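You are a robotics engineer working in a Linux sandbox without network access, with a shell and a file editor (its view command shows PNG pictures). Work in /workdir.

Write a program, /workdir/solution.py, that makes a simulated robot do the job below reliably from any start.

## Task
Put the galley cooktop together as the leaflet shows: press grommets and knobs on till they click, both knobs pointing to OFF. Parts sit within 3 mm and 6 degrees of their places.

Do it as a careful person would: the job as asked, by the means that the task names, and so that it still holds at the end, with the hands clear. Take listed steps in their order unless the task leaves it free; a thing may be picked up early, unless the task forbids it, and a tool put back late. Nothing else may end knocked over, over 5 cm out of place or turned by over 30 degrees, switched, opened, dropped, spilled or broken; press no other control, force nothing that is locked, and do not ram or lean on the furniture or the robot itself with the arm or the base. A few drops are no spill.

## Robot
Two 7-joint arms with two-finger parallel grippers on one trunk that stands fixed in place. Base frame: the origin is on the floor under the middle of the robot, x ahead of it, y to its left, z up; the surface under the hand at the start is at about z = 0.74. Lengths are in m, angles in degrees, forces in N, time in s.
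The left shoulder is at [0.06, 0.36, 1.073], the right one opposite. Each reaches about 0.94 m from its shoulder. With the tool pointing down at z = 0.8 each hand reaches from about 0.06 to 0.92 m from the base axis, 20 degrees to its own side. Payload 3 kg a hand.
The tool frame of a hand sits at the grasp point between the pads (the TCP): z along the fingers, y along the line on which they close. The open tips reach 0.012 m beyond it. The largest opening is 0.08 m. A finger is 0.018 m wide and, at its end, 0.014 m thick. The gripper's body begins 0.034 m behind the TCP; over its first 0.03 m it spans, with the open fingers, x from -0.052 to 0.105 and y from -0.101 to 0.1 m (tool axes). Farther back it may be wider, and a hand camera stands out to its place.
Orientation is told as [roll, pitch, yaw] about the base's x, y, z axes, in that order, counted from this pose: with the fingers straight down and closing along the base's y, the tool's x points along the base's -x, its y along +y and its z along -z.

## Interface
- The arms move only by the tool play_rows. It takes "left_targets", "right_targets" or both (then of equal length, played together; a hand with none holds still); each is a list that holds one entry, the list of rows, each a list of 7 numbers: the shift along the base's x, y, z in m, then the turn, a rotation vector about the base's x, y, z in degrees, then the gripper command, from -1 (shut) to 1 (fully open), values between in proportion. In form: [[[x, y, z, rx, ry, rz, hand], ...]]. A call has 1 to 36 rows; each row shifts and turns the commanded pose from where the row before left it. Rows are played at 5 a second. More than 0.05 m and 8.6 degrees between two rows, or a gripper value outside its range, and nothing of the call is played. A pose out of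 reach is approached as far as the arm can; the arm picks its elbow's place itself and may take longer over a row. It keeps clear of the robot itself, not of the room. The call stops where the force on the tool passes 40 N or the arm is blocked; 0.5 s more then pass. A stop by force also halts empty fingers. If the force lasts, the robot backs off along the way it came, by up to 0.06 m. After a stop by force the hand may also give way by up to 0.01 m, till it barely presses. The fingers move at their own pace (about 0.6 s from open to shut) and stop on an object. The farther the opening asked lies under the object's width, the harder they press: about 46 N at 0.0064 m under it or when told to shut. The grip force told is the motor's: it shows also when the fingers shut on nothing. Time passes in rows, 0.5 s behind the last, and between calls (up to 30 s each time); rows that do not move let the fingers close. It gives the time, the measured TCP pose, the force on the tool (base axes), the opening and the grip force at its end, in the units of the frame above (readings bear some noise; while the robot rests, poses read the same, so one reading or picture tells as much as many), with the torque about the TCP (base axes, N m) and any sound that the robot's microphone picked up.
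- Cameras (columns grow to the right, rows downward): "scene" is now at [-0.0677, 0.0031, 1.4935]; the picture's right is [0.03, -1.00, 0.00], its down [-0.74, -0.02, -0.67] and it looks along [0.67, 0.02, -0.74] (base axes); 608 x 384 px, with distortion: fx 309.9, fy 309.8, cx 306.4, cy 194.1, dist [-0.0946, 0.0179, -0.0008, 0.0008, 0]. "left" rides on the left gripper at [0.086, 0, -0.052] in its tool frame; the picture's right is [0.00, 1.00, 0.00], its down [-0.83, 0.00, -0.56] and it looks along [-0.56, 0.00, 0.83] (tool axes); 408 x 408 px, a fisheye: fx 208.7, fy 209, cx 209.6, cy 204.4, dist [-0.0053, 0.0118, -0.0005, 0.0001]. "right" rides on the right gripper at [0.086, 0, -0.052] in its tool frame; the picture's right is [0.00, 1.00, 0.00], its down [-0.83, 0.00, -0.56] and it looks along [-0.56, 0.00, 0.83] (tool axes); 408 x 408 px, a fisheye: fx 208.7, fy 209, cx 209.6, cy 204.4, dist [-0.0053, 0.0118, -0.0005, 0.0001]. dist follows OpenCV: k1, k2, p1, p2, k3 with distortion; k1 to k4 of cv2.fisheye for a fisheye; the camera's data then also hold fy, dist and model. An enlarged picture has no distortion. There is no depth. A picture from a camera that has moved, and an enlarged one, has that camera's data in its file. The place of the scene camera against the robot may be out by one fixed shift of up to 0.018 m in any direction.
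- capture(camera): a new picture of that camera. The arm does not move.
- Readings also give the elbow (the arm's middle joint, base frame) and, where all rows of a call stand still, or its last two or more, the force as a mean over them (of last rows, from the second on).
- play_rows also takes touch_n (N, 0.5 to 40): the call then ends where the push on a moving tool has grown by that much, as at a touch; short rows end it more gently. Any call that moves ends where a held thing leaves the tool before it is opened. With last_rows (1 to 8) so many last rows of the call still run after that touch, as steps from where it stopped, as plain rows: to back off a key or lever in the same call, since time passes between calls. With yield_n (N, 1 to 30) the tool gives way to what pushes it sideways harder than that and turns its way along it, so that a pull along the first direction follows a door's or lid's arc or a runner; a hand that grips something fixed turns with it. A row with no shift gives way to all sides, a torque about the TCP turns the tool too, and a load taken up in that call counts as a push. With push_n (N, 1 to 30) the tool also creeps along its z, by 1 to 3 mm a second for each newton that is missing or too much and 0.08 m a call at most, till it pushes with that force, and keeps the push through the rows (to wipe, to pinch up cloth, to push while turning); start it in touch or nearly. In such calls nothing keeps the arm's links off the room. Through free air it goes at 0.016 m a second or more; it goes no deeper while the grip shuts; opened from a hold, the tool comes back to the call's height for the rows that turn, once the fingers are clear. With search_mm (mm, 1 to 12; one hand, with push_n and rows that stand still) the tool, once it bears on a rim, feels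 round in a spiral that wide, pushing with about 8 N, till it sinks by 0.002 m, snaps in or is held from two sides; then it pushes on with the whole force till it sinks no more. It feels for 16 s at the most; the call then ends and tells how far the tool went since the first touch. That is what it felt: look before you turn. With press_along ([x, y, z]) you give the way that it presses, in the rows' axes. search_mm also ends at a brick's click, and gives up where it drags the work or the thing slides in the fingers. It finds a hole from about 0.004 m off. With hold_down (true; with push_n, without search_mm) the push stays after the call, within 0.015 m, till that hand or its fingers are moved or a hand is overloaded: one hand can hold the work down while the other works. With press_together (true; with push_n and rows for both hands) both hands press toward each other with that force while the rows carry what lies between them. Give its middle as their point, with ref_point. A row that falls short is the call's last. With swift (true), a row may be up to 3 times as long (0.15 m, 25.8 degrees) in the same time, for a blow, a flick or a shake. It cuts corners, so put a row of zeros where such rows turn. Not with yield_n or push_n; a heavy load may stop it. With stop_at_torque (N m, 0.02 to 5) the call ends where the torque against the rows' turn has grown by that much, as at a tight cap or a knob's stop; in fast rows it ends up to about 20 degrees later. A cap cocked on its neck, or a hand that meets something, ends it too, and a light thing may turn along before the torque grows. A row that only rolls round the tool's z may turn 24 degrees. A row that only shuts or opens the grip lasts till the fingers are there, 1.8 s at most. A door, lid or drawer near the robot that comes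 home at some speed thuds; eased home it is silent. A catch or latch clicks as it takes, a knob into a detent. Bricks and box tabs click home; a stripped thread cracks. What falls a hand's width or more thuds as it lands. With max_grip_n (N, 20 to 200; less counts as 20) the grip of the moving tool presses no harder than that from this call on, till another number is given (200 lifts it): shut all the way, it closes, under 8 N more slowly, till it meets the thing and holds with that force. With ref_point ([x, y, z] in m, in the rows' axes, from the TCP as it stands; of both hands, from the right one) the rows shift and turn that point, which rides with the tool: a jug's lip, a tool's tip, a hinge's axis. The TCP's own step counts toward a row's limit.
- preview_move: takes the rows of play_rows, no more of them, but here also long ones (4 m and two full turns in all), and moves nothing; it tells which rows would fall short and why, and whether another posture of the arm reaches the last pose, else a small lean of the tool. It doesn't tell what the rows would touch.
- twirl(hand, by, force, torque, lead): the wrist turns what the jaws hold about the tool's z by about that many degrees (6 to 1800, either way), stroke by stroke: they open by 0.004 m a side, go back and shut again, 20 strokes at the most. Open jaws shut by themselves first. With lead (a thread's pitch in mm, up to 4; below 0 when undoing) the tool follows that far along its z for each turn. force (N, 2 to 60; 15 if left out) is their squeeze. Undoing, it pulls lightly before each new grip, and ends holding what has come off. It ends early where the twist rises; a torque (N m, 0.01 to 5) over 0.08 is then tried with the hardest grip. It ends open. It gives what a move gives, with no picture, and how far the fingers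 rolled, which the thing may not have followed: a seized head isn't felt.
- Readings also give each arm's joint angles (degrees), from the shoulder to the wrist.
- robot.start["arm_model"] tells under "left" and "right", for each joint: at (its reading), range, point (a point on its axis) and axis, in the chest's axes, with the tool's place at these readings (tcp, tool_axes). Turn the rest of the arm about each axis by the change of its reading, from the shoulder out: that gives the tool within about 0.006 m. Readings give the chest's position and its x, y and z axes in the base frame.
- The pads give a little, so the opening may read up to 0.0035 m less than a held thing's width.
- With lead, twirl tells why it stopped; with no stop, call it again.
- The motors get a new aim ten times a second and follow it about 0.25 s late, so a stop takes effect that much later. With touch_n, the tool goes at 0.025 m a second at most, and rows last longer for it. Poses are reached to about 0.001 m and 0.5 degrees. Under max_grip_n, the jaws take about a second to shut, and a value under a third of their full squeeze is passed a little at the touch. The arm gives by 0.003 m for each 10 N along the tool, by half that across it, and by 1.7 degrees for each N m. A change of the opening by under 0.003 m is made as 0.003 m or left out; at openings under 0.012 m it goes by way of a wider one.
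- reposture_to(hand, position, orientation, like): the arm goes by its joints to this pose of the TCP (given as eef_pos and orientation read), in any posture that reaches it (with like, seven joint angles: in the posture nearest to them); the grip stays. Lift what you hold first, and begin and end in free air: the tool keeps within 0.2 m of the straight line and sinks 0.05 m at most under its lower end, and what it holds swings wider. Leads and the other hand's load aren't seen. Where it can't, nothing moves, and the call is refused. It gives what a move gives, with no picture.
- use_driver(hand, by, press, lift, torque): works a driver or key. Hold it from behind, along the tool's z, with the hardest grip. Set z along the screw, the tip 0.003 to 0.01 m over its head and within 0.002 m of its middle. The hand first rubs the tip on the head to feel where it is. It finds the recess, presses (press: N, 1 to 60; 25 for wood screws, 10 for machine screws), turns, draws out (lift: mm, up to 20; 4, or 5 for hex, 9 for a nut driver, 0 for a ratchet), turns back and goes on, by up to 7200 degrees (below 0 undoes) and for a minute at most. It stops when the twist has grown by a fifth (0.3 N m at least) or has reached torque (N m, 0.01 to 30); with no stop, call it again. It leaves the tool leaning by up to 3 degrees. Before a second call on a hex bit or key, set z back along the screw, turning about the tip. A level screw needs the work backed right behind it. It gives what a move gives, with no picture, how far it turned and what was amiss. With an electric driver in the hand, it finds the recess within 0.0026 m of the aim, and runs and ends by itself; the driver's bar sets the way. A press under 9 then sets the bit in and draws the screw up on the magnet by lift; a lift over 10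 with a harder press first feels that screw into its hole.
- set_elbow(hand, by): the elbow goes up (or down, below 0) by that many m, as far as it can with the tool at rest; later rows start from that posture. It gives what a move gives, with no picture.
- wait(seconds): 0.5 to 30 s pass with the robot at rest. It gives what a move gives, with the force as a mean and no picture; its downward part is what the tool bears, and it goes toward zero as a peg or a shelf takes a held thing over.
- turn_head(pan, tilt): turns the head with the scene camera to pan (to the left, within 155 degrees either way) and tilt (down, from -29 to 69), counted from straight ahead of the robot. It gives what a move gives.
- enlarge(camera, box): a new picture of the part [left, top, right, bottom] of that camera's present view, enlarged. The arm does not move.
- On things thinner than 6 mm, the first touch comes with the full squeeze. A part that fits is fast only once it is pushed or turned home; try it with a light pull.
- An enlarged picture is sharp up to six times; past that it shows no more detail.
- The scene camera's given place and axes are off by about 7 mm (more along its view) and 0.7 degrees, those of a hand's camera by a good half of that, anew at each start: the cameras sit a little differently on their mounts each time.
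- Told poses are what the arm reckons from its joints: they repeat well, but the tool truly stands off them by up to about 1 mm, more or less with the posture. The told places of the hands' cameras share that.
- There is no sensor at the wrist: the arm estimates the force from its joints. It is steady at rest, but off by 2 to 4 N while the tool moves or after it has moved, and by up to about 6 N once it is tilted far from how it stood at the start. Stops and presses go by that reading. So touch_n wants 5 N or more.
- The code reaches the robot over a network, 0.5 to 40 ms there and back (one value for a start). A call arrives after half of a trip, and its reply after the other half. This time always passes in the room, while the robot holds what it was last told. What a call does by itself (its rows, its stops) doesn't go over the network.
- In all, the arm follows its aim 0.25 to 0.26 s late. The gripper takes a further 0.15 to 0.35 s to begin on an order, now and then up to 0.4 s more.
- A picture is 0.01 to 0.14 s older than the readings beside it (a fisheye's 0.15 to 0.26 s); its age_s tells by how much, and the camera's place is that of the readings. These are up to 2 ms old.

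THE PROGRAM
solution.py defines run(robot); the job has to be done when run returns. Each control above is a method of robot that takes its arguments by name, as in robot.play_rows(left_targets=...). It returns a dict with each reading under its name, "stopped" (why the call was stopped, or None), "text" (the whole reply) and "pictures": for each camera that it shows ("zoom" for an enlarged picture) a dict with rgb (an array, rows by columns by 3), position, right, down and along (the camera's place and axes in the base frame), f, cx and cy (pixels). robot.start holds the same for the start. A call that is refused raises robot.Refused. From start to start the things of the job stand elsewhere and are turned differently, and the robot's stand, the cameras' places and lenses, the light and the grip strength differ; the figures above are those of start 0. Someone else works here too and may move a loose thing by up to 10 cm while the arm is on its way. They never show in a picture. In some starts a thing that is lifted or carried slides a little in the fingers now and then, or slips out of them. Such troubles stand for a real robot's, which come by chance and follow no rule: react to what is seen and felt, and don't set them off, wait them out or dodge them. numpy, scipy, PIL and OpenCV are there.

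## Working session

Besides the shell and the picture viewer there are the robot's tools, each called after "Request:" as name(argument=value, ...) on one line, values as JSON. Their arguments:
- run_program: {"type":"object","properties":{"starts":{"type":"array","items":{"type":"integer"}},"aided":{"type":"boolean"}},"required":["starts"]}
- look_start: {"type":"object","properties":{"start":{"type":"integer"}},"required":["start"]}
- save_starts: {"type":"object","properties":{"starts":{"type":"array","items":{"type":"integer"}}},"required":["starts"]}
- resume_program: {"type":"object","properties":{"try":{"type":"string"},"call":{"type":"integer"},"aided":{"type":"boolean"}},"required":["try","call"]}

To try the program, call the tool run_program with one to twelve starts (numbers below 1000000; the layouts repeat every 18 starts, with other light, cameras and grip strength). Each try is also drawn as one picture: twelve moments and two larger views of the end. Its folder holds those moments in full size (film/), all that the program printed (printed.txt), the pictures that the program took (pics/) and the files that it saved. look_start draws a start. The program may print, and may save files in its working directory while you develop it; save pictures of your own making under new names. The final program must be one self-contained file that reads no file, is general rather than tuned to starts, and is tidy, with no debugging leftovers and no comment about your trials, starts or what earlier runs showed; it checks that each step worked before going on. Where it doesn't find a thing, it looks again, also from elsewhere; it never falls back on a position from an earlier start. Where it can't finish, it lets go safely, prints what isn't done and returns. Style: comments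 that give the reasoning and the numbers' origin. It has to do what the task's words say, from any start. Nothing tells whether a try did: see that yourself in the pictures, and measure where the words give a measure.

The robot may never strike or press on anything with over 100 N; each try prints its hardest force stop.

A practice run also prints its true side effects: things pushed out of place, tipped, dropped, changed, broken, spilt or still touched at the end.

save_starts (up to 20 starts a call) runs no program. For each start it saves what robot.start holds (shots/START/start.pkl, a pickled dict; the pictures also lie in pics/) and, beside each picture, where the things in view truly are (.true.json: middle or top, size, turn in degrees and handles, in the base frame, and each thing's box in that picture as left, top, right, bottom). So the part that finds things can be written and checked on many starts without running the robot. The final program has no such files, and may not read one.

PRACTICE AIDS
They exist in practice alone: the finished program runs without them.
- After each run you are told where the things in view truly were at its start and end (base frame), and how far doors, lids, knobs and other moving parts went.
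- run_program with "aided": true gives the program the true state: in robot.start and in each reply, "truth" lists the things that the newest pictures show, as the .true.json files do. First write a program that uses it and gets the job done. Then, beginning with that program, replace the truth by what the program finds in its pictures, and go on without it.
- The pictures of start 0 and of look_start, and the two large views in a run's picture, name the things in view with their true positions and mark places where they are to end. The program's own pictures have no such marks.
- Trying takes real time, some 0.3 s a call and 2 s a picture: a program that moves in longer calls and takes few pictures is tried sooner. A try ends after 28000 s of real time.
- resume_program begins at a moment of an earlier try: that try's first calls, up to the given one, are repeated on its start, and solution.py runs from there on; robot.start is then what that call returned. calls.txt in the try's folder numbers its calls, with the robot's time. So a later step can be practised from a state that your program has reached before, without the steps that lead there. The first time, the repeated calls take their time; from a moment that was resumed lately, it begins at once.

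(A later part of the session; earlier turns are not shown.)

```bash
cd /workdir && cat src/f_arm.py src/g_plan.py
```

```text
# ---------------------------------------------------------------------------
# The hands and arms
# ---------------------------------------------------------------------------

class Trouble(Exception):
    """A step didn't work out; the job may still be saved by another attempt."""


def paired(boxes, opening):
    """One finger's boxes (mm, y from its pad's face) for both fingers at this opening (m)."""
    boxes = np.array(boxes, float) + [0, opening / MM / 2, 0]
    return [*boxes, *np.sort(boxes * [1, -1, 1], axis=1)]


# The hand in the tool's frame, in mm: from the robot's description, and as one camera sees the other.
FINGERTIP = [((-9, 0, -6), (9, 14.5, 12))]
FINGER_ROOT = [((-10.5, 6, -20), (10.5, 21, -6)), ((-10.5, 0, -34), (10.5, 27, -20))]
PALM = ((-22, -101, -100), (22, 101, -34))
BULK = Shape(15, lathes=[(0, 0, [(-210, 46), (-146, 46), (-145, 85), (-110, 85)], None)],
             boxes=[PALM, ((-53, -18, -82), (-28, 18, -45)),
                    ((80, -18, -64), (99, 18, -43)), ((72, -18, -86), (115, 18, -62))]).skin
CAMERA_IN_TOOL = np.array([0.086, 0, -0.052])
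TIPS = 0.012                                # the fingertips' reach beyond the TCP
# The edges of a pad's black block that show in its hand's camera.
PAD_EDGES = [[(8.15, 3, 10.3), (8.15, 12, 10.3)], [(8.7, 9.55, 8), (8.7, 9.55, -4)],
             [(-8.9, 2.5, -5.4), (-8.9, 8, -5.4)], [(-8, -0.2, -5.5), (-3, -0.2, -5.5)]]


def fingers(opening):
    """Points on the fingers at this opening (m)."""
    return np.vstack([Shape(step, boxes=paired(boxes, opening)).skin
                      for step, boxes in ((5, FINGERTIP), (11, FINGER_ROOT))])


def hand_screen(opening):
    """What of the hand blocks its camera's view, a millimetre larger so that its edges are left out."""
    boxes = np.array([PALM, *paired(FINGERTIP + FINGER_ROOT, opening)]) + [[-1], [1]]
    return Shape(40, boxes=boxes)


def pad_edges(opening):
    lines = np.array(PAD_EDGES) + [0, opening / MM / 2, 0]
    return Shape(0.7, lines=[*lines, *(lines * [1, -1, 1])])


def box_around(lens, seen):
    """The box, in a camera's raw picture, round points given in that camera's frame."""
    sideways = np.linalg.norm(seen[:, :2], axis=1, keepdims=True) + 1e-9
    if "fish" in lens["model"]:
        # Farther out the palm fills the picture, and an enlargement would be stretched thin.
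        radius = np.minimum(np.arctan2(sideways, seen[:, 2:]), 42 * DEG)
    else:
        radius = np.minimum(sideways / np.maximum(seen[:, 2:], 1e-3), 1.5)
        radius = radius * (1 + lens["dist"][0] * radius ** 2 + lens["dist"][1] * radius ** 4)
    pixels = [lens["cx"], lens["cy"]] + lens["f"] * radius * seen[:, :2] / sideways
    size = np.array(lens["rgb"].shape[1::-1])
    low = np.clip(pixels.min(0), 0, size - 30)
    return [float(v) for v in (*low, *np.clip(pixels.max(0), low + 30, size))]


class Arm:
    """One arm. Every move is reckoned from the measured pose, so errors don't add up."""

    ROW_SHIFT, ROW_TURN = 0.045, 8.2 * DEG  # a little under what one row may do

    def __init__(self, robot, side):
        self.robot, self.side = robot, side
        self.sign = 1 if side == "left" else -1
        self.shoulder = np.array([0.06, 0.36 * self.sign, 1.073])
        self.read(robot.start)
        self.opening = min(self.width, 0.08)
        self.lens = robot.start["pictures"][side]
        self.camera_in_tool = inverse(self.tool) @ camera_pose(self.lens)
        self.mount = None                   # known once the camera is calibrated
        self.load = self.hold = None        # the part in the hand, and its pose in the tool's frame
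        self.snaps = 0
        self.shunned = []                   # poses that this arm has failed to reach

    def read(self, reply):
        self.tool = pose(reply[f"{self.side}_eef_pos"]) @ TOOL_DOWN
        turn = Rotation.from_euler("xyz", reply[f"{self.side}_orientation"], degrees=True)
        self.tool[:3, :3] = turn.as_matrix() @ self.tool[:3, :3]
        self.width = reply[f"{self.side}_gripper_width"]
        self.grip = reply[f"{self.side}_grasp_force"]
        self.joints = np.array(reply[f"{self.side}_joint angles"]) * DEG

    # -- moving

    def rows(self, poses, start):
        grip = self.opening / 0.04 - 1
        return [[*map(float, B[:3, 3] - A[:3, 3]), *map(float, turn_between(A, B) / DEG), float(grip)]
                for A, B in zip([start, *poses], poses)]

    def play(self, poses, **options):
        """Play one row to each pose. Returns why the robot stopped, if it did."""
        rows = self.rows(poses, self.tool)
        for first in range(0, len(rows), 36):
            reply = self.robot.play_rows(**{f"{self.side}_targets": [rows[first:first + 36]]}, **options)
            self.read(reply)
            self.snaps += any(sound in str(reply.get("heard", "")) for sound in ("snap", "click"))
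            if reply["stopped"]:
                return reply["stopped"]
        return None

    def line(self, start, goal, step=ROW_SHIFT):
        """Poses on the straight way to the goal, a row apart."""
        shift, turn = goal[:3, 3] - start[:3, 3], turn_between(start, goal)
        count = int(max(np.linalg.norm(shift) / step, np.linalg.norm(turn) / self.ROW_TURN)) + 1
        return [nudged(start, shift * k / count, turn * k / count) for k in range(1, count + 1)]

    def go(self, goal, step=0.02):
        """Straight to the goal; the last row is for the arm to settle."""
        return self.play([*self.line(self.tool, goal, step), goal])

    def feel(self, goal, force=7):
        """Slowly toward the goal, until the tool touches something. Returns the distance left."""
        self.play(self.line(self.tool, goal, 0.004), touch_n=force)
        return np.linalg.norm(goal[:3, 3] - self.tool[:3, 3])

    def stay(self, rows, **options):
        return self.play([self.tool] * rows, **options)

    def open_to(self, opening):
        self.opening = np.clip(opening, 0, 0.08)
        self.stay(2)

    def is_at(self, goal):
        return np.linalg.norm(goal[:3, 3] - self.tool[:3, 3]) < 0.004 \
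            and np.linalg.norm(turn_between(self.tool, goal)) < 2.5 * DEG

    def would_reach(self, poses):
        """Ask the robot whether it could pass through these poses."""
        reply = self.robot.preview_move(**{f"{self.side}_targets": [self.rows(poses, self.tool)]})
        return not any("fall short" in key for key in reply)

    # -- what the arm can reach

    def posture(self, tools):
        """Wrist, elbow and the last three joints' angles for these poses, the elbow kept on top.

        The lengths are those of the robot's arm model: 0.327 and 0.393 m from the shoulder to
        the elbow and on to the wrist, whose axis lies 12 degrees steeper than that last line;
        from there 0.088 m across and 0.207 m along the tool to the TCP.
        """
        x, z = tools[:, :3, 0], tools[:, :3, 2]
        flange = tools[:, :3, 3] - 0.207 * z - self.shoulder
        across = unit(flange * [1, 1, 0])
        for _ in range(4):
            wrist = flange - 0.088 * across
            out = unit(wrist * [1, 1, 0])
            reach = np.linalg.norm(wrist, axis=1)
            cosine = (0.327 ** 2 + reach ** 2 - 0.393 ** 2) / (2 * 0.327 * reach)
            rise = (np.arcsin(wrist[:, 2] / reach) + np.arccos(np.clip(cosine, -1, 1)))[:, None]
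            elbow = 0.327 * (np.cos(rise) * out + np.sin(rise) * UP)
            slope = np.arctan2(wrist[:, 2] - elbow[:, 2], np.sum((wrist - elbow) * out, axis=1)) - 12 * DEG
            forearm = np.cos(slope)[:, None] * out + np.sin(slope)[:, None] * UP
            level = np.cross(UP, out)
            hinge = unit(np.cross(forearm, z))
            hinge *= np.where(np.sum(hinge * level, axis=1) < 0, -1, 1)[:, None]
            across = np.cross(z, hinge)
        twist = angle_between(hinge, level)
        bend = np.arctan2(np.sum(forearm * across, axis=1), np.sum(forearm * z, axis=1))
        roll = self.sign * np.arctan2(np.sum(np.cross(x, across) * -z, axis=1), -np.sum(x * across, axis=1))
        return wrist + self.shoulder, elbow + self.shoulder, twist, bend, wrapped(roll + 45 * DEG) - 45 * DEG

    def strain(self, tools):
        """A cost for each pose that grows toward the arm's limits, and is endless beyond them."""
        wrist, _, twist, bend, roll = self.posture(tools)
        reach = np.linalg.norm(wrist - self.shoulder, axis=1)
        tilt = angle_between(-tools[:, :3, 2], UP)
        # Each term is 0 while all is easy and 1 at the limit. The wrist gets 0.21 to 0.715 m from
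        # the shoulder; joint 6 bends down to -33 degrees, joint 7 turns 164 either way from -45.
        terms = np.maximum([(reach - 0.62) / 0.085, (0.32 - reach) / 0.095, (twist / DEG - 40) / 55,
                            (15 - bend / DEG) / 43, (abs(roll / DEG + 45) - 115) / 40,
                            (tilt / DEG - 35) / 30], 0)
        cost = 3 * np.sum(terms ** 2, axis=0) + (tilt / (30 * DEG)) ** 2 + 0.15 * abs(roll + 20 * DEG)
        cost[terms.max(0) > 1] = np.inf
        for T in self.shunned:
            near = np.linalg.norm(tools[:, :3, 3] - T[:3, 3], axis=1) < 0.06
            cost[near & (np.sum(tools[:, :3, :3] * T[:3, :3], axis=(1, 2)) > 1 + 2 * np.cos(20 * DEG))] = np.inf
        return cost

    def swing(self, start, goal, count):
        """Poses from start to goal on an arc round the shoulder, joint 7 turning the way that is open."""
        ends = []
        for T, roll in zip((start, goal), self.posture(np.array([start, goal]))[-1]):
            x, y, z = T[:3, 3] - self.shoulder
            lean = lean_of(-T[:3, 2])
            level = pose(turn=-lean) @ T @ TOOL_DOWN
            bearing = np.arctan2(y, x)
            expected = bearing + self.sign * roll
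            yaw = expected + wrapped(np.arctan2(level[1, 0], level[0, 0]) - expected)
            ends.append([np.hypot(x, y), bearing, z, yaw, *lean])
        return np.array([pose(self.shoulder + (r * np.cos(bearing), r * np.sin(bearing), z), lean)
                         @ yawed(yaw) @ TOOL_DOWN for r, bearing, z, yaw, *lean in np.linspace(*ends, count)])

    def in_rows(self, way):
        """A finely stepped way, thinned out to poses that lie a row apart."""
        poses, last = [], way[0]
        for here, ahead in zip(way[1:], [*way[2:], None]):
            if ahead is None or len(self.line(last, ahead)) > 1:
                poses += self.line(last, here)
                last = here
        return poses

    # -- looking

    def view(self, point, radius, screens=()):
        """An enlarged picture of a ball round the point."""
        seen = carry(inverse(self.tool @ self.camera_in_tool), point)
        sides = unit(np.cross(seen, np.eye(3)[:2]))
        box = box_around(self.lens, seen + radius * np.vstack([sides, -sides]))
        return self.enlarge(box, screens)

    def wide_view(self, screens=()):
        """The middle of the fisheye's picture, 30 degrees either way, down to the fingers."""
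        reach = self.lens["f"] * 30 * DEG
        middle = np.array([self.lens["cx"], self.lens["cy"]])
        return self.enlarge([float(v) for v in (*(middle - reach), *(middle + reach))], screens)

    def enlarge(self, box, screens):
        picture = self.robot.enlarge(camera=self.side, box=box)["pictures"]["zoom"]
        mount = np.eye(4) if self.mount is None else self.mount
        return View(picture, mount, [(hand_screen(self.width), self.tool), *screens])


# ---------------------------------------------------------------------------
# Planning: which hand holds a part how, and where it takes it
# ---------------------------------------------------------------------------

STANDOFF = 0.03                             # the hand looks from this far before it takes a part
BERTH = 0.005                               # the open pads' distance from the part
HOVER = 0.014                               # a carried part waits this far over its place's entry


def approach(tool):
    """The way out of a grasp: as nearly up as the open fingers can slide along the part."""
    closing = tool[..., :3, 1]
    return unit(UP - closing[..., 2:] * closing)


def pose_costs(arm, tools, terrain, tips):
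    """What speaks against each pose of the tool; endless if it is out of reach or touches anything.

    tips are the points on the fingers.
    """
    costs = np.full(len(tools), np.inf)
    alive = np.flatnonzero((tools[:, 2, 2] < -np.cos(65 * DEG)) & (abs(tools[:, 2, 1]) < np.sin(32 * DEG)))
    if len(alive):
        costs[alive] = arm.strain(tools[alive]) + 8 * tools[alive, 2, 1] ** 2
    # A hand that is already there had best stay turned as it is.
    there = np.linalg.norm(tools[:, :3, 3] - arm.tool[:3, 3], axis=1) < 0.05
    costs[there] += 2 * np.linalg.norm(tools[there, :3, :3] - arm.tool[:3, :3], axis=(1, 2)) - 1
    # Points, the heights they keep over, the least gap and the gap that is ample.
    for points, heights, least, ample in ((tips, terrain.tight, 0.0004, 0.002), (BULK, terrain.wide, 0.003, 0.012)):
        alive = np.flatnonzero(np.isfinite(costs))
        gaps = terrain.gaps(tools[alive], points, heights)
        costs[alive] += np.where(gaps < least, np.inf, 1.5 * np.maximum((ample - gaps) / (ample - least), 0))
    alive = np.flatnonzero(np.isfinite(costs))
    if len(alive):
        # The wrist is a ball of 65 mm; its lowest point and a ring round it stand for it.
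        wrists = np.tile(np.eye(4), (len(alive), 1, 1))
        wrists[:, :3, 3] = arm.posture(tools[alive])[0]
        ball = np.vstack([ring(0, 0, -0.04, 0.055)[::6], (0, 0, -0.068)])
        costs[alive[terrain.gaps(wrists, ball, terrain.wide) < 0.012]] = np.inf
    return costs


def finger_sweep(kind):
    """Points on the fingers from holding this kind to standing open round it."""
    return np.vstack([fingers(kind.width), fingers(kind.width + 2 * BERTH)])


def grasps(arm, part, terrain):
    """For each of the kind's handles the best pose to take the part by it, and its cost."""
    kind = part.kind
    tools = products(part.T @ kind.turns, kind.handles)
    costs = pose_costs(arm, tools, terrain, finger_sweep(kind))
    alive = np.flatnonzero(np.isfinite(costs))
    before = tools[alive].copy()
    before[:, :3, 3] += approach(before) * 0.012
    costs[alive[terrain.gaps(before, finger_sweep(kind), terrain.tight) < 0.0004]] = np.inf
    # The camera should have a clear view of the part from where the hand waits.
    before[:, :3, 3] += approach(before) * (STANDOFF - 0.012)
    sight = np.linspace(CAMERA_IN_TOOL, (0, 0, 0.005 + STANDOFF), 25)[:-3]
    costs[alive] += 2.0 * (terrain.gaps(before, sight, terrain.tight) < 0)
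    costs = costs.reshape(len(kind.turns), -1) + kind.handle_costs
    best = costs.argmin(0), np.arange(len(kind.handles))
    return tools.reshape(len(kind.turns), -1, 4, 4)[best], costs[best]


class Goal:
    """A place for a part: a seat, or a spot to rest it on. All of poses will do for it."""

    def __init__(self, poses, cost=0.0, seat=None):
        self.poses, self.cost, self.seat = poses, cost, seat


def seat_goals(bench, kind):
    return [Goal(bench.cooktop @ kind.seats[number] @ kind.turns, seat=number) for number in bench.open_seats(kind)]


def rest_goals(bench, kind, terrain, stance, near):
    """Flat, free spots of the plate and the board, for the part in this stance; nearest first."""
    skin = carry(stance, kind.shape.skin)
    stance = pose((*-carry(stance, kind.shape.middle)[:2], 0.0005 - skin[:, 2].min())) @ stance
    radius = np.linalg.norm(carry(stance, kind.shape.skin)[:, :2], axis=1).max() + 0.012
    patch = np.vstack([ring(0, 0, 0, r)[::3] for r in np.linspace(0, radius, int(radius / 0.004) + 1)])
    spots = []
    for x, y in grid(span(0.15, 0.03), span(0.42, 0.03)):
        cells = terrain.cells(x + patch[:, 0], y + patch[:, 1])
        floor = terrain.ground[cells].min()
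        if terrain.tight[cells].max() < floor + 0.001 \
                and np.linalg.norm(np.array(HOLES) * MM - (x, y), axis=1).min() > radius + 0.006:
            spots.append(bench.cooktop @ pose((x, y, floor)))
    spots.sort(key=lambda spot: np.linalg.norm((spot[:3, 3] - near)[:2]))
    turns = turns_about_z(12) if kind.symmetry > 1 else kind.turns
    return [Goal(spot @ turns @ stance, 3 * np.linalg.norm((spot[:3, 3] - near)[:2])) for spot in spots]


def placings(arm, kind, handles, goal, terrain):
    """For each handle the best of the goal's poses for the part, and its cost."""
    tools = products(goal.poses, handles)
    costs = pose_costs(arm, tools, terrain, finger_sweep(kind)) + goal.cost
    if goal.seat is not None:
        # A camera that is tipped down toward the plate can't tell where a seat is.
        costs += 30 * np.minimum(tools[:, 2, 0], 0) ** 2
    costs = costs.reshape(len(goal.poses), -1)
    return goal.poses[costs.argmin(0)], costs.min(0)


class Plan:
    """The arm takes the part with its tool at grasp and brings the part to target, a pose of the goal."""

    def __init__(self, cost, arm, grasp, handle, goal, target):
        self.cost, self.arm, self.grasp, self.handle = cost, arm, grasp, handle
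        self.goal, self.target = goal, target


def plans_to(goals, arms, part, terrain):
    """The best plan for each goal and arm that has one, best first."""
    kind, plans = part.kind, []
    for arm in arms:
        tools, costs = grasps(arm, part, terrain)
        usable = np.argsort(costs)[:min(np.isfinite(costs).sum(), 600)]
        for goal in goals if len(usable) else ():
            targets, more = placings(arm, kind, kind.handles[usable], goal, terrain)
            k = np.argmin(costs[usable] + more)
            if np.isfinite(more[k]):
                plans.append(Plan(costs[usable[k]] + more[k], arm, tools[usable[k]], kind.handles[usable[k]],
                                  goal, targets[k]))
    return sorted(plans, key=lambda plan: plan.cost)


def plan_for(part, arms, bench):
    """The next move that brings this part nearer to a seat, or None.

    Where no hand can take it there at once, it is rested on the way: for the other hand, or
    to be turned. A hand that leans one way as it takes a grommet and the other way as it sets
    it down turns it by a quarter; so one on its head is laid down, one on its side stood up.
    """
    kind = part.kind
    terrain = Terrain(bench, [other for other in bench.parts if other is not part])
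    seats = seat_goals(bench, kind)
    plans = plans_to(seats, arms, part, terrain)
    if plans:
        return plans[0]
    stance = LYING if part.T[2, 2] < -0.5 else np.eye(4)
    rests = rest_goals(bench, kind, terrain, stance, carry(bench.cooktop, (-0.06, 0, 0)))
    for first in range(0, len(rests), 20):
        for plan in plans_to(rests[first:first + 20], arms, part, terrain)[:4]:
            onward = seats if stance is not LYING else rest_goals(bench, kind, terrain, np.eye(4), plan.target[:3, 3])[:12]
            if plans_to(onward, arms, Part(kind, plan.target), terrain):
                return plan
    return None


def cheapest(arms, tools, terrain, opening, extra=0.0):
    """The arm and the one of these poses that suit best, or None."""
    costs = np.array([pose_costs(arm, tools, terrain, fingers(opening)) + extra for arm in arms])
    arm, tool = np.unravel_index(costs.argmin(), costs.shape)
    return (arms[arm], tools[tool]) if np.isfinite(costs.min()) else None


def vantage(arms, point, distance, terrain):
    """An arm and a pose from which its camera looks steeply down on the point, or None."""
    leans = [pose(turn=(0, lean * DEG, 0)) @ TOOL_DOWN for lean in (34, 17, 0, -17)]
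    cameras = products(turns_about_z(24), leans) @ arms[0].camera_in_tool
    cameras[:, :3, 3] = point - distance * cameras[:, :3, 2]
    sight = np.outer(np.linspace(0, distance - 0.04, 40), UP)
    extra = 8 * angle_between(cameras[:, :3, 2], -UP) + 10 * (terrain.gaps(cameras, sight, terrain.wide) < 0)
    return cheapest(arms, cameras @ inverse(arms[0].camera_in_tool), terrain, 0.08, extra)


def route(arm, goal, terrain):
    """Poses that take the tool to the goal just over all that is on the way.

    The hand keeps low, so that a part that slips doesn't fall far.
    """
    way = arm.swing(arm.tool, goal, 80)
    if terrain is None:
        return arm.in_rows(way)
    run = np.r_[0, np.cumsum(np.linalg.norm(np.diff(way[:, :2, 3], axis=0), axis=1)
                             + 0.1 * np.linalg.norm(np.diff(way[:, :3, 1], axis=0), axis=1))]
    load = [] if arm.load is None else [carry(arm.hold, arm.load.kind.shape.skin)]
    points = np.vstack([BULK, fingers(arm.width), fingers(arm.opening), *load])
    # A short hop needs no more berth than the poses at its ends have.
    gaps = terrain.gaps(way, points, terrain.wide if run[-1] > 0.02 else terrain.tight)
    needed = way[:, 2, 3] + (0.012 if run[-1] > 0.02 else 0.003) - gaps
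    # The arm rounds corners off, so it rises early and sinks late, on a slope of 1.
    distance = abs(run[:, None] - run)
    way[:, 2, 3] = np.maximum(way[:, 2, 3], np.max(needed - np.maximum(distance - 0.025, 0), axis=1))
    up = [*arm.line(arm.tool, way[0]), way[0]] if way[0, 2, 3] > arm.tool[2, 3] + 0.002 else []
    down = [way[-1], *arm.line(way[-1], goal, 0.025)] if way[-1, 2, 3] > goal[2, 3] + 0.0005 else []
    return [*up, *arm.in_rows(way), *down]
```

```bash
cd /workdir && cat src/h_job.py
```

```text
# ---------------------------------------------------------------------------
# Looking round
# ---------------------------------------------------------------------------

PLATE_HEIGHT = 0.74 - TABLE * MM


def block(x0, x1, y0, y1):
    """The corners of a block of the cooktop's frame, from the table up to the parts' tops."""
    return grid((x0, x1), (y0, y1), (TABLE * MM, 0.01))


class Head:
    """The scene camera. The cooktop is its yardstick, so its own faulty place doesn't matter."""

    def __init__(self, robot, bench):
        self.robot, self.bench = robot, bench
        self.lens = None
        self.cooktop_seen = None            # the cooktop's pose in this camera's frame

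    def view(self, points, screens=()):
        """An enlarged picture that holds these points."""
        told = camera_pose(self.lens)
        camera = told if self.cooktop_seen is None else self.bench.cooktop @ inverse(self.cooktop_seen)
        box = box_around(self.lens, carry(inverse(camera), points))
        picture = self.robot.enlarge(camera="scene", box=box)["pictures"]["zoom"]
        return View(picture, inverse(told) @ camera, screens)

    def find_cooktop(self):
        # First straight at the worktop between the shoulders, then round about.
        for pan, tilt in ((4, 53), (4, 42), (24, 50), (-16, 50)):
            self.robot.turn_head(pan=pan, tilt=tilt)
            self.lens = self.robot.capture(camera="scene")["pictures"]["scene"]
            raw = View(self.lens)
            T = pose(raw.point_at(raw.centre, PLATE_HEIGHT))
            T = search_widely(KIT, T, self.view(carry(T, block(-0.25, 0.45, -0.45, 0.45))), 0.25, 15)
            view = self.view(carry(T, block(-0.15, 0.15, -0.2, 0.2)))
            T = search_widely(KIT, T, view, 0.016, 2.5)
            T = fit_from_afar(KIT, T, view, 0.03, [20, 20, 20, 1, 1, 1], [4, 3, 3, 2, 2, 1.5, 1, 1])
            found, total = borne_out(KIT, T, [view])
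            if found > 0.55 * total:
                self.cooktop_seen = inverse(view.camera) @ T
                middle = view.point_at(view.project(T[:3, 3]), PLATE_HEIGHT)
                self.bench.cooktop = pose(middle, (0, 0, np.arctan2(T[1, 0], T[0, 0])))
                return
        raise Trouble("the cooktop isn't to be seen")

    def find_leaflet(self):
        """It matters only as something to keep off."""
        cooktop = self.bench.cooktop
        view = self.view(carry(cooktop, grid((0.15, 0.55), (-0.33, 0.33), (TABLE * MM, 0.21))), [(KIT, cooktop)])
        T = search_widely(LEAFLET, cooktop @ pose((0.25, 0, TABLE * MM)), view, 0.12, 15)
        T = fit(LEAFLET, T, [view], [5, 5, 0.1, 0.01, 0.01, 2], [4, 3, 2])
        found, total = borne_out(LEAFLET, T, [view])
        self.bench.leaflet = T if found > 0.45 * total else None

    def find_parts(self):
        """Look for the loose parts anew, in six overlapping pictures of the board and round it."""
        bench = self.bench
        bench.parts = [part for part in bench.parts if part.seat is not None]
        terrain, screens = Terrain(bench, []), [(KIT, bench.cooktop), *bench.screens()]
        views = [self.view(carry(bench.cooktop, block(*xs, *ys)), screens)
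                 for ys in ((-0.56, -0.14), (0.14, 0.56), (-0.21, 0.21)) for xs in ((-0.22, 0.06), (-0.02, 0.28))]
        # A black part that mirrors a lamp looks grey, so the second round takes fainter patches.
        for least_likeness in (0.5, 0.25):
            for view in views:
                spot_parts(view, bench, terrain, least_likeness)
            if not bench.missing(least_score=0.5):
                break


def calibrate(arm, cooktop):
    """Find how the hand's camera truly sits, and with that the cooktop's true pose.

    The pads, whose place in the tool is known, give the camera's place; the level plate its lean.
    """
    pads, pad_view = pad_edges(arm.width), arm.view(arm.tool[:3, 3], arm.width / 2 + 0.02)
    pad_view.screens = []
    told, plate_view = pad_view.told, arm.wide_view()
    seen = fit_from_afar(pads, arm.tool, pad_view, 0.01, [2, 2, 2, 0.3, 0.3, 0.3], [1, 1, 0.7])
    camera = plate_view.camera = arm.tool @ inverse(seen) @ told
    cooktop = fit(COOKTOP, search_widely(COOKTOP, cooktop, plate_view, 0.04, 2.5), [plate_view],
                  [5, 5, 1, 0.01, 0.01, 1.5], [3, 3, 2, 2])

    def poses(x):
        return camera @ pose(x[:3], x[3:6]), nudged(cooktop, x[6:9], (0, 0, x[9]))

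    def seen_as(x):
        camera, cooktop = poses(x)
        return inverse(camera) @ arm.tool, inverse(camera) @ cooktop

    camera, cooktop = poses(settle([(pads, pad_view), (COOKTOP, plate_view)], seen_as,
                                   [0.003] * 3 + [0.6 * DEG] * 3 + [0.005, 0.005, 0.001, 1.5 * DEG],
                                   np.array([1.5, 1.5, 1.5, 1, 1, 1, 0.7, 0.7]) * MM))
    pad_view.camera = plate_view.camera = camera
    for shape, T, view, least in ((pads, arm.tool, pad_view, 0.72), (COOKTOP, cooktop, plate_view, 0.45)):
        found, total = borne_out(shape, T, [view])
        if found <= least * total:
            raise Trouble(f"the {arm.side} camera doesn't show the pads and the cooktop clearly")
    arm.mount = inverse(told) @ camera
    return cooktop


def look_at(arm, part, bench):
    """Correct a part's pose from close by. False if it isn't where it was thought to be."""
    kind = part.kind
    view = arm.view(part.middle, kind.shape.radius + 0.012, [(KIT, bench.cooktop), *bench.screens(part)])
    floor = carry(part.T, kind.shape.skin)[:, 2].min()
    score, _, T = recognise(kind, view, view.project(part.middle), floor, 0.012, guess=part.T)
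    if score < 0:
        return False
    part.T = squared_up(kind, grounded(kind, T, view, Terrain(bench, [])))
    return True


def look_at_load(arm, view):
    """Correct the pose of the part in the hand. False if the hand doesn't hold it."""
    kind = arm.load.kind
    # Rubber is squeezed to the opening; that reads 0.8 mm under it, as the pads give.
    squeezed = np.diag([1, min((arm.width + 0.0008) / kind.width, 1) if kind.soft else 1, 1, 1])
    # Between the pads it can only slide, swing about the line on which they close, and spin.
    axes, best = arm.tool[:3, :3], (-np.inf, -np.inf, None)
    shifts = grid(span(0.007, 0.0007), [0], span(0.007, 0.0007)) @ axes.T
    for swings in ([0], (-10, 10, -20, 20, -35, 35, -55, 55, -80, 80)):
        for swing in swings:
            T = arm.tool @ pose((0, 0, 0.005), (0, swing * DEG, 0)) @ pose((0, 0, -0.005)) @ arm.hold
            T = sweep(kind.shape, arm.tool @ squeezed @ inverse(arm.tool) @ T, view, shifts, 0.0006)[1]
            T = fit(kind.shape, T, [view], [3, 1, 3, 2, 10, 4], [2.5, 2, 1.5, 1, 1, 0.7, 0.5], axes)
            best = max(best, (*judge(kind, T, view), T), key=lambda result: result[1])
        if best[0] > 0.7:
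            break
    if best[0] < 0:
        return False
    hold = inverse(squeezed) @ inverse(arm.tool) @ best[2]
    arm.hold = pose(hold[:3, 3], Rotation.from_matrix(hold[:3, :3]).as_rotvec())
    return True


def drift_at(point, views, bench):
    """How the cooktop and what is on it stand off their known poses, as seen from this posture.

    The told pose of the tool errs by a millimetre, differently from place to place.
    """
    things = [(COOKTOP, bench.cooktop), *((part.kind.shape, part.T) for part in bench.parts if part.seat is not None)]

    def drift(x):
        return pose(point + x[:3], (0, 0, x[3])) @ pose(-point)

    cameras = [inverse(view.camera) for view in views]
    return drift(settle([(shape, view) for shape, _ in things for view in views],
                        lambda x: [camera @ drift(x) @ T for _, T in things for camera in cameras],
                        [0.0012, 0.0012, 0.0005, 0.2 * DEG], np.array([2, 1.5, 1, 0.7]) * MM))


def offset(kind, T, wanted):
    """How far a part stands off a pose: distance (m) and angle, but for turns that don't show."""
    distance = np.linalg.norm(carry(T, kind.shape.middle) - carry(wanted, kind.shape.middle))
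    if kind.round:
        return distance, angle_between(T[:3, 2], wanted[:3, 2])
    return distance, min(np.linalg.norm(turn_between(T, wanted @ turn)) for turn in kind.turns)


# ---------------------------------------------------------------------------
# The job
# ---------------------------------------------------------------------------

class Job:
    def __init__(self, robot):
        self.bench = Bench()
        self.head = Head(robot, self.bench)
        self.arms = [Arm(robot, "left"), Arm(robot, "right")]

    # -- getting about

    def terrain(self, without=None):
        if self.bench.cooktop is None:
            return None
        return Terrain(self.bench, [part for part in self.bench.parts if part is not without])

    def park(self, arm):
        """Out to its side: clear of the work, of the other arm and of the head's view."""
        goal = pose((0.36, 0.72 * arm.sign, 1.1)) @ TOOL_DOWN
        if np.linalg.norm(arm.tool[:3, 3] - goal[:3, 3]) > 0.05:
            arm.play(route(arm, goal, self.terrain(arm.load)))

    def travel(self, arm, goal):
        for other in self.arms:
            if other is not arm:
                self.park(other)
        stopped = arm.play([*route(arm, goal, self.terrain(arm.load)), goal])
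        if not stopped and not arm.is_at(goal):
            stopped = arm.go(goal)
        if stopped:
            raise Trouble(f"the {arm.side} arm was stopped: {stopped}")
        if not arm.is_at(goal):
            arm.shunned.append(goal)
            raise Trouble(f"the {arm.side} arm didn't reach its goal")

    def draw_back(self, arm, opening):
        """Open the fingers and take them up and away."""
        arm.open_to(opening)
        arm.load = None
        arm.go(nudged(arm.tool, approach(arm.tool) * STANDOFF))

    # -- finding

    def prepare(self):
        for arm in self.arms:
            self.park(arm)
        self.head.find_cooktop()
        self.head.find_leaflet()
        self.head.find_parts()
        # The hands look from opposite sides, so their errors in the cooktop's turn largely cancel.
        left, right = map(self.measure_cooktop, self.arms)
        between = nudged(left, (right - left)[:3, 3] / 2, turn_between(left, right) / 2)
        self.bench.shift(between @ inverse(self.bench.cooktop))
        self.search_by_hand()

    def measure_cooktop(self, arm):
        """Calibrate the arm's camera as it looks across both burners; failing that, from the front."""
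        arm.opening = 0.06
        for x, y, z, yaw in ((0, 0.08, 0.07, -90), (-0.03, 0.05, 0.09, -45), (-0.03, 0.08, 0.09, 0)):
            try:
                place = pose((x, arm.sign * y, z), (0, 0, arm.sign * yaw * DEG))
                self.travel(arm, self.bench.cooktop @ place @ TOOL_DOWN)
                return calibrate(arm, self.bench.cooktop)
            except Trouble as trouble:
                print(f"Trying from elsewhere: {trouble}.")
        raise Trouble(f"the {arm.side} camera can't be calibrated")

    def survey(self):
        for arm in self.arms:
            self.park(arm)
        self.head.find_leaflet()
        self.head.find_parts()
        self.search_by_hand()

    def search_by_hand(self):
        """Look from above for what the head didn't see: first where the cooktop and shoulders hide things."""
        bench = self.bench
        for x, y in ((0.18, -0.12), (0.18, 0.12), (-0.1, -0.42), (0.14, -0.42), (0.02, -0.27), (-0.15, -0.1),
                     (-0.15, 0.1), (0.02, -0.56), (0.02, 0), (-0.08, 0.3), (0.14, 0.3), (-0.08, 0.5), (0.14, 0.5)):
            if not bench.missing():
                return
            choice = vantage(self.arms, carry(bench.cooktop, (x, y, TABLE * MM)), 0.3, self.terrain())
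            if choice is None:
                continue
            arm, tool = choice
            try:
                self.travel(arm, tool)
            except Trouble as trouble:
                print(f"Leaving out a look: {trouble}.")
                continue
            seated = [(part.kind.shape, part.T) for part in bench.parts if part.seat is not None]
            view = arm.wide_view([(KIT, bench.cooktop), *seated])
            for least_likeness in (0.5, 0.25):
                spot_parts(view, bench, Terrain(bench, []), least_likeness)

    # -- taking a part

    def plan(self, part, arms):
        """The best plan for the part whose poses the robot says it can reach, or None."""
        for _ in range(6):
            plan = plan_for(part, arms, self.bench)
            if plan is None:
                return None
            arm, way = plan.arm, [plan.arm.tool]
            for tool in (plan.grasp, plan.target @ plan.handle):
                way += list(arm.swing(way[-1], tool, 9)[1:])
                if not arm.would_reach(way[1:]):
                    arm.shunned.append(tool)
                    break
            else:
                return plan
        return None

    def take(self, part, plan):
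        """Go to the part, look, adjust, and grip it. Returns the plan as it then stands."""
        kind = part.kind
        for _ in range(4):
            arm, waited = plan.arm, plan.grasp
            arm.opening = kind.width + 2 * BERTH
            self.travel(arm, nudged(waited, approach(waited) * STANDOFF))
            if not look_at(arm, part, self.bench):
                raise Trouble(f"the {kind.name} isn't where it was seen")
            plan = self.plan(part, [arm]) or self.plan(part, self.arms)
            if plan is None:
                raise Trouble(f"there is no way to take the {kind.name}")
            if plan.arm is arm and np.linalg.norm(plan.grasp[:3, 3] - waited[:3, 3]) < 0.012 \
                    and np.linalg.norm(turn_between(plan.grasp, waited)) < 18 * DEG:
                break
        else:
            raise Trouble(f"the {kind.name} looks different each time")

        arm.go(nudged(plan.grasp, approach(plan.grasp) * 0.02))
        if arm.feel(plan.grasp) > 0.003:
            arm.shunned.append(plan.grasp)
            self.draw_back(arm, arm.opening)
            raise Trouble(f"the fingers met something on their way to the {kind.name}")
        # Rubber is squeezed by 2 mm (5 N), so that it stays round enough to go into its hole.
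        arm.open_to(kind.width - 0.002 if kind.soft else 0)
        if abs(arm.width - kind.width) > 0.004 or arm.grip < 1.5:
            self.draw_back(arm, max(arm.width, kind.width) + 2 * BERTH)
            raise Trouble(f"the grip on the {kind.name} isn't right")
        # The pads have drawn it to the middle.
        arm.load, arm.hold = part, inverse(arm.tool) @ part.T
        arm.hold = pose((0, -carry(arm.hold, plan.handle[:3, 3])[1], 0)) @ arm.hold
        return plan

    # -- setting it down

    def aim(self, arm, goal, target):
        """Hover over the target and measure both the part in the hand and its place.

        Returns the goal, the target and the tool's pose that brings the part there.
        """
        part, kind, bench = arm.load, arm.load.kind, self.bench
        for _ in range(4):
            height = HOVER + (0 if goal.seat is None else kind.entry)
            self.travel(arm, raised(target, height) @ inverse(arm.hold))
            middle = carry(raised(target, height / 2), kind.shape.middle)
            close = arm.view(middle, kind.shape.radius + height / 2 + 0.004, bench.screens(part))
            if not look_at_load(arm, close):
                raise Trouble(f"the {kind.name} isn't to be seen in the hand")
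            goal, target = replan(arm, goal, bench)
            change = arm.tool @ arm.hold @ inverse(raised(target, height))
            if np.linalg.norm(carry(change, middle) - middle) < 0.005 \
                    and np.linalg.norm(turn_between(change, np.eye(4))) < 5 * DEG:
                break
        else:
            raise Trouble(f"the {kind.name} keeps shifting in the hand")
        drift = np.eye(4)
        if goal.seat is not None:
            close.screens.append((kind.shape, arm.tool @ arm.hold))
            drift = drift_at(target[:3, 3], [close, arm.wide_view(close.screens[1:])], bench)
        return goal, target, drift @ target @ inverse(arm.hold)

    def lower(self, arm, tool, entry):
        """Lower the load into its place. False if it stays on the rim."""
        arm.go(raised(tool, entry + 0.003))
        arm.feel(raised(tool, -0.002))
        if entry and arm.tool[2, 3] - tool[2, 3] > entry / 2:
            arm.stay(3, push_n=10, search_mm=4, press_along=[0, 0, -1])
        return arm.tool[2, 3] - tool[2, 3] < max(entry / 2, 0.003)

    def put(self, arm, goal, target):
        """Bring the part in the hand to its goal, let go, and look how it stands."""
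        part, kind, snaps = arm.load, arm.load.kind, arm.snaps
        for _ in range(3):
            goal, target, tool = self.aim(arm, goal, target)
            if self.lower(arm, tool, 0 if goal.seat is None else kind.entry):
                break
            arm.go(raised(arm.tool, HOVER))
        else:
            arm.shunned.append(tool)
            raise Trouble(f"the {kind.name} doesn't go into its place")
        wanted = part.T = tool @ arm.hold
        self.draw_back(arm, kind.width + 2 * BERTH)
        if not look_at(arm, part, self.bench):
            raise Trouble(f"the {kind.name} isn't where it was set down")
        if goal.seat is not None:
            if not is_seated(kind, part.T, wanted):
                raise Trouble(f"the {kind.name} doesn't sit right")
            part.T, part.seat = target, goal.seat
            part.fast = not kind.clicks or arm.snaps > snaps

    def press(self, part):
        """Press a seated part home with the shut fingertips, till it clicks."""
        kind = part.kind
        # A leaning hand presses with the lower edge of its fingertips, 9 mm off their middle.
        tips = [pose(turn=(0, lean * DEG, 0)) @ TOOL_DOWN @ pose((0.008 * np.sign(lean), 0, -TIPS))
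                for lean in (0, -12, 12, -24, 24)]
        tools = products(part.T @ pose((0, 0, kind.height)) @ turns_about_z(24), tips)
        choice = cheapest(self.arms, tools, self.terrain(part), 0, 20 * angle_between(tools[:, :3, 2], -UP))
        if choice is None:
            raise Trouble(f"the {kind.name} can't be reached to press it")
        arm, tool = choice
        snaps, arm.opening = arm.snaps, 0
        self.travel(arm, raised(tool, 0.016))
        arm.feel(raised(tool, -0.003))
        touched = arm.tool
        if abs(touched[2, 3] - tool[2, 3]) < 0.004 and arm.snaps == snaps:
            arm.stay(10, push_n=30, press_along=[0, 0, -1])
            if arm.snaps == snaps:
                # The arm gives 3 mm for each 10 N, so 6 mm more bring it from 30 N to its limit.
                arm.play(arm.line(arm.tool, raised(arm.tool, -0.006), 0.001))
        arm.go(raised(touched, STANDOFF))
        part.fast = arm.snaps > snaps
        if not part.fast:
            part.seat = None
            raise Trouble(f"the {kind.name} didn't click")

    def let_go(self):
        """Leave no part in a hand: rest it on a free spot, or else on what is under it."""
        for arm in self.arms:
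            if arm.load is not None and arm.grip > 1.5 and arm.width > arm.load.kind.width - 0.004:
                try:
                    self.put(arm, *replan(arm, None, self.bench))
                except Trouble as trouble:
                    print(f"Setting it down where it is: {trouble}.")
                    if arm.load is not None:
                        arm.feel(raised(arm.tool, -0.15))
            if arm.load is not None:
                self.draw_back(arm, max(arm.width, arm.load.kind.width) + 2 * BERTH)

    # -- the leaflet's steps

    def undone(self, kinds):
        """The names of these kinds' parts that aren't fast in their places, one for each."""
        return [kind.name for kind in kinds
                for _ in range(len(kind.seats) - sum(part.fast for part in self.bench.parts if part.kind is kind))]

    def advance(self, kinds):
        """Do the next thing that these kinds need."""
        parts = [part for part in self.bench.parts if part.kind in kinds and not part.fast]
        for part in parts:
            if part.seat is not None:
                return self.press(part)
        # Parts that must be turned the most suit the fewest seats, so they choose first.
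        for part in sorted(parts, key=lambda part: part.T[2, 2]):
            plan = self.plan(part, self.arms)
            if plan is not None:
                plan = self.take(part, plan)
                return self.put(plan.arm, plan.goal, plan.target)
        raise Trouble("no part that is needed next can be taken" if parts else "a part is missing")

    def assemble(self):
        for kinds in STEPS:
            troubles = 0
            # Up to three moves and a press for each part, and as many again to make good mishaps.
            for _ in range(8 * len(self.undone(kinds))):
                if not self.undone(kinds):
                    break
                try:
                    self.advance(kinds)
                except Trouble as trouble:
                    troubles += 1
                    if troubles > 6:
                        raise
                    print(f"Looking round again: {trouble}.")
                    self.let_go()
                    self.survey()
            if self.undone(kinds):
                raise Trouble("the parts don't get into their places")

    def work(self):
        try:
            self.prepare()
            self.assemble()
        except Trouble as trouble:
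            print(f"Giving up: {trouble}.")
            self.let_go()
        for arm in self.arms:
            self.park(arm)
        undone = self.undone(KINDS)
        print(f"Not fitted: {', '.join(undone)}." if undone else "The cooktop is put together.")


def is_seated(kind, T, wanted):
    distance, angle = offset(kind, T, wanted)
    return distance < 0.004 and angle < 5 * DEG


def replan(arm, goal, bench):
    """The goal and target for the part in the hand as it is now held: this goal, or a rest."""
    part, kind = arm.load, arm.load.kind
    terrain = Terrain(bench, [other for other in bench.parts if other is not part])
    # The fingertips may come down first by 2 mm; the part drops that far into its place.
    handle = [inverse(arm.hold) @ np.eye(4)]
    goals = [] if goal is None else [goal]
    for group in (lambda: goals, lambda: rest_goals(bench, kind, terrain, np.eye(4), arm.tool[:3, 3]),
                  lambda: rest_goals(bench, kind, terrain, LYING, arm.tool[:3, 3])):
        for goal in group():
            lifted = Goal(pose((0, 0, 0.002)) @ goal.poses, goal.cost, goal.seat)
            targets, costs = placings(arm, kind, handle, lifted, terrain)
            if np.isfinite(costs[0]):
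                return goal, raised(targets[0], -0.002)
    raise Trouble(f"there is no place for the {kind.name} as it is held")


def run(robot):
    Job(robot).work()
```

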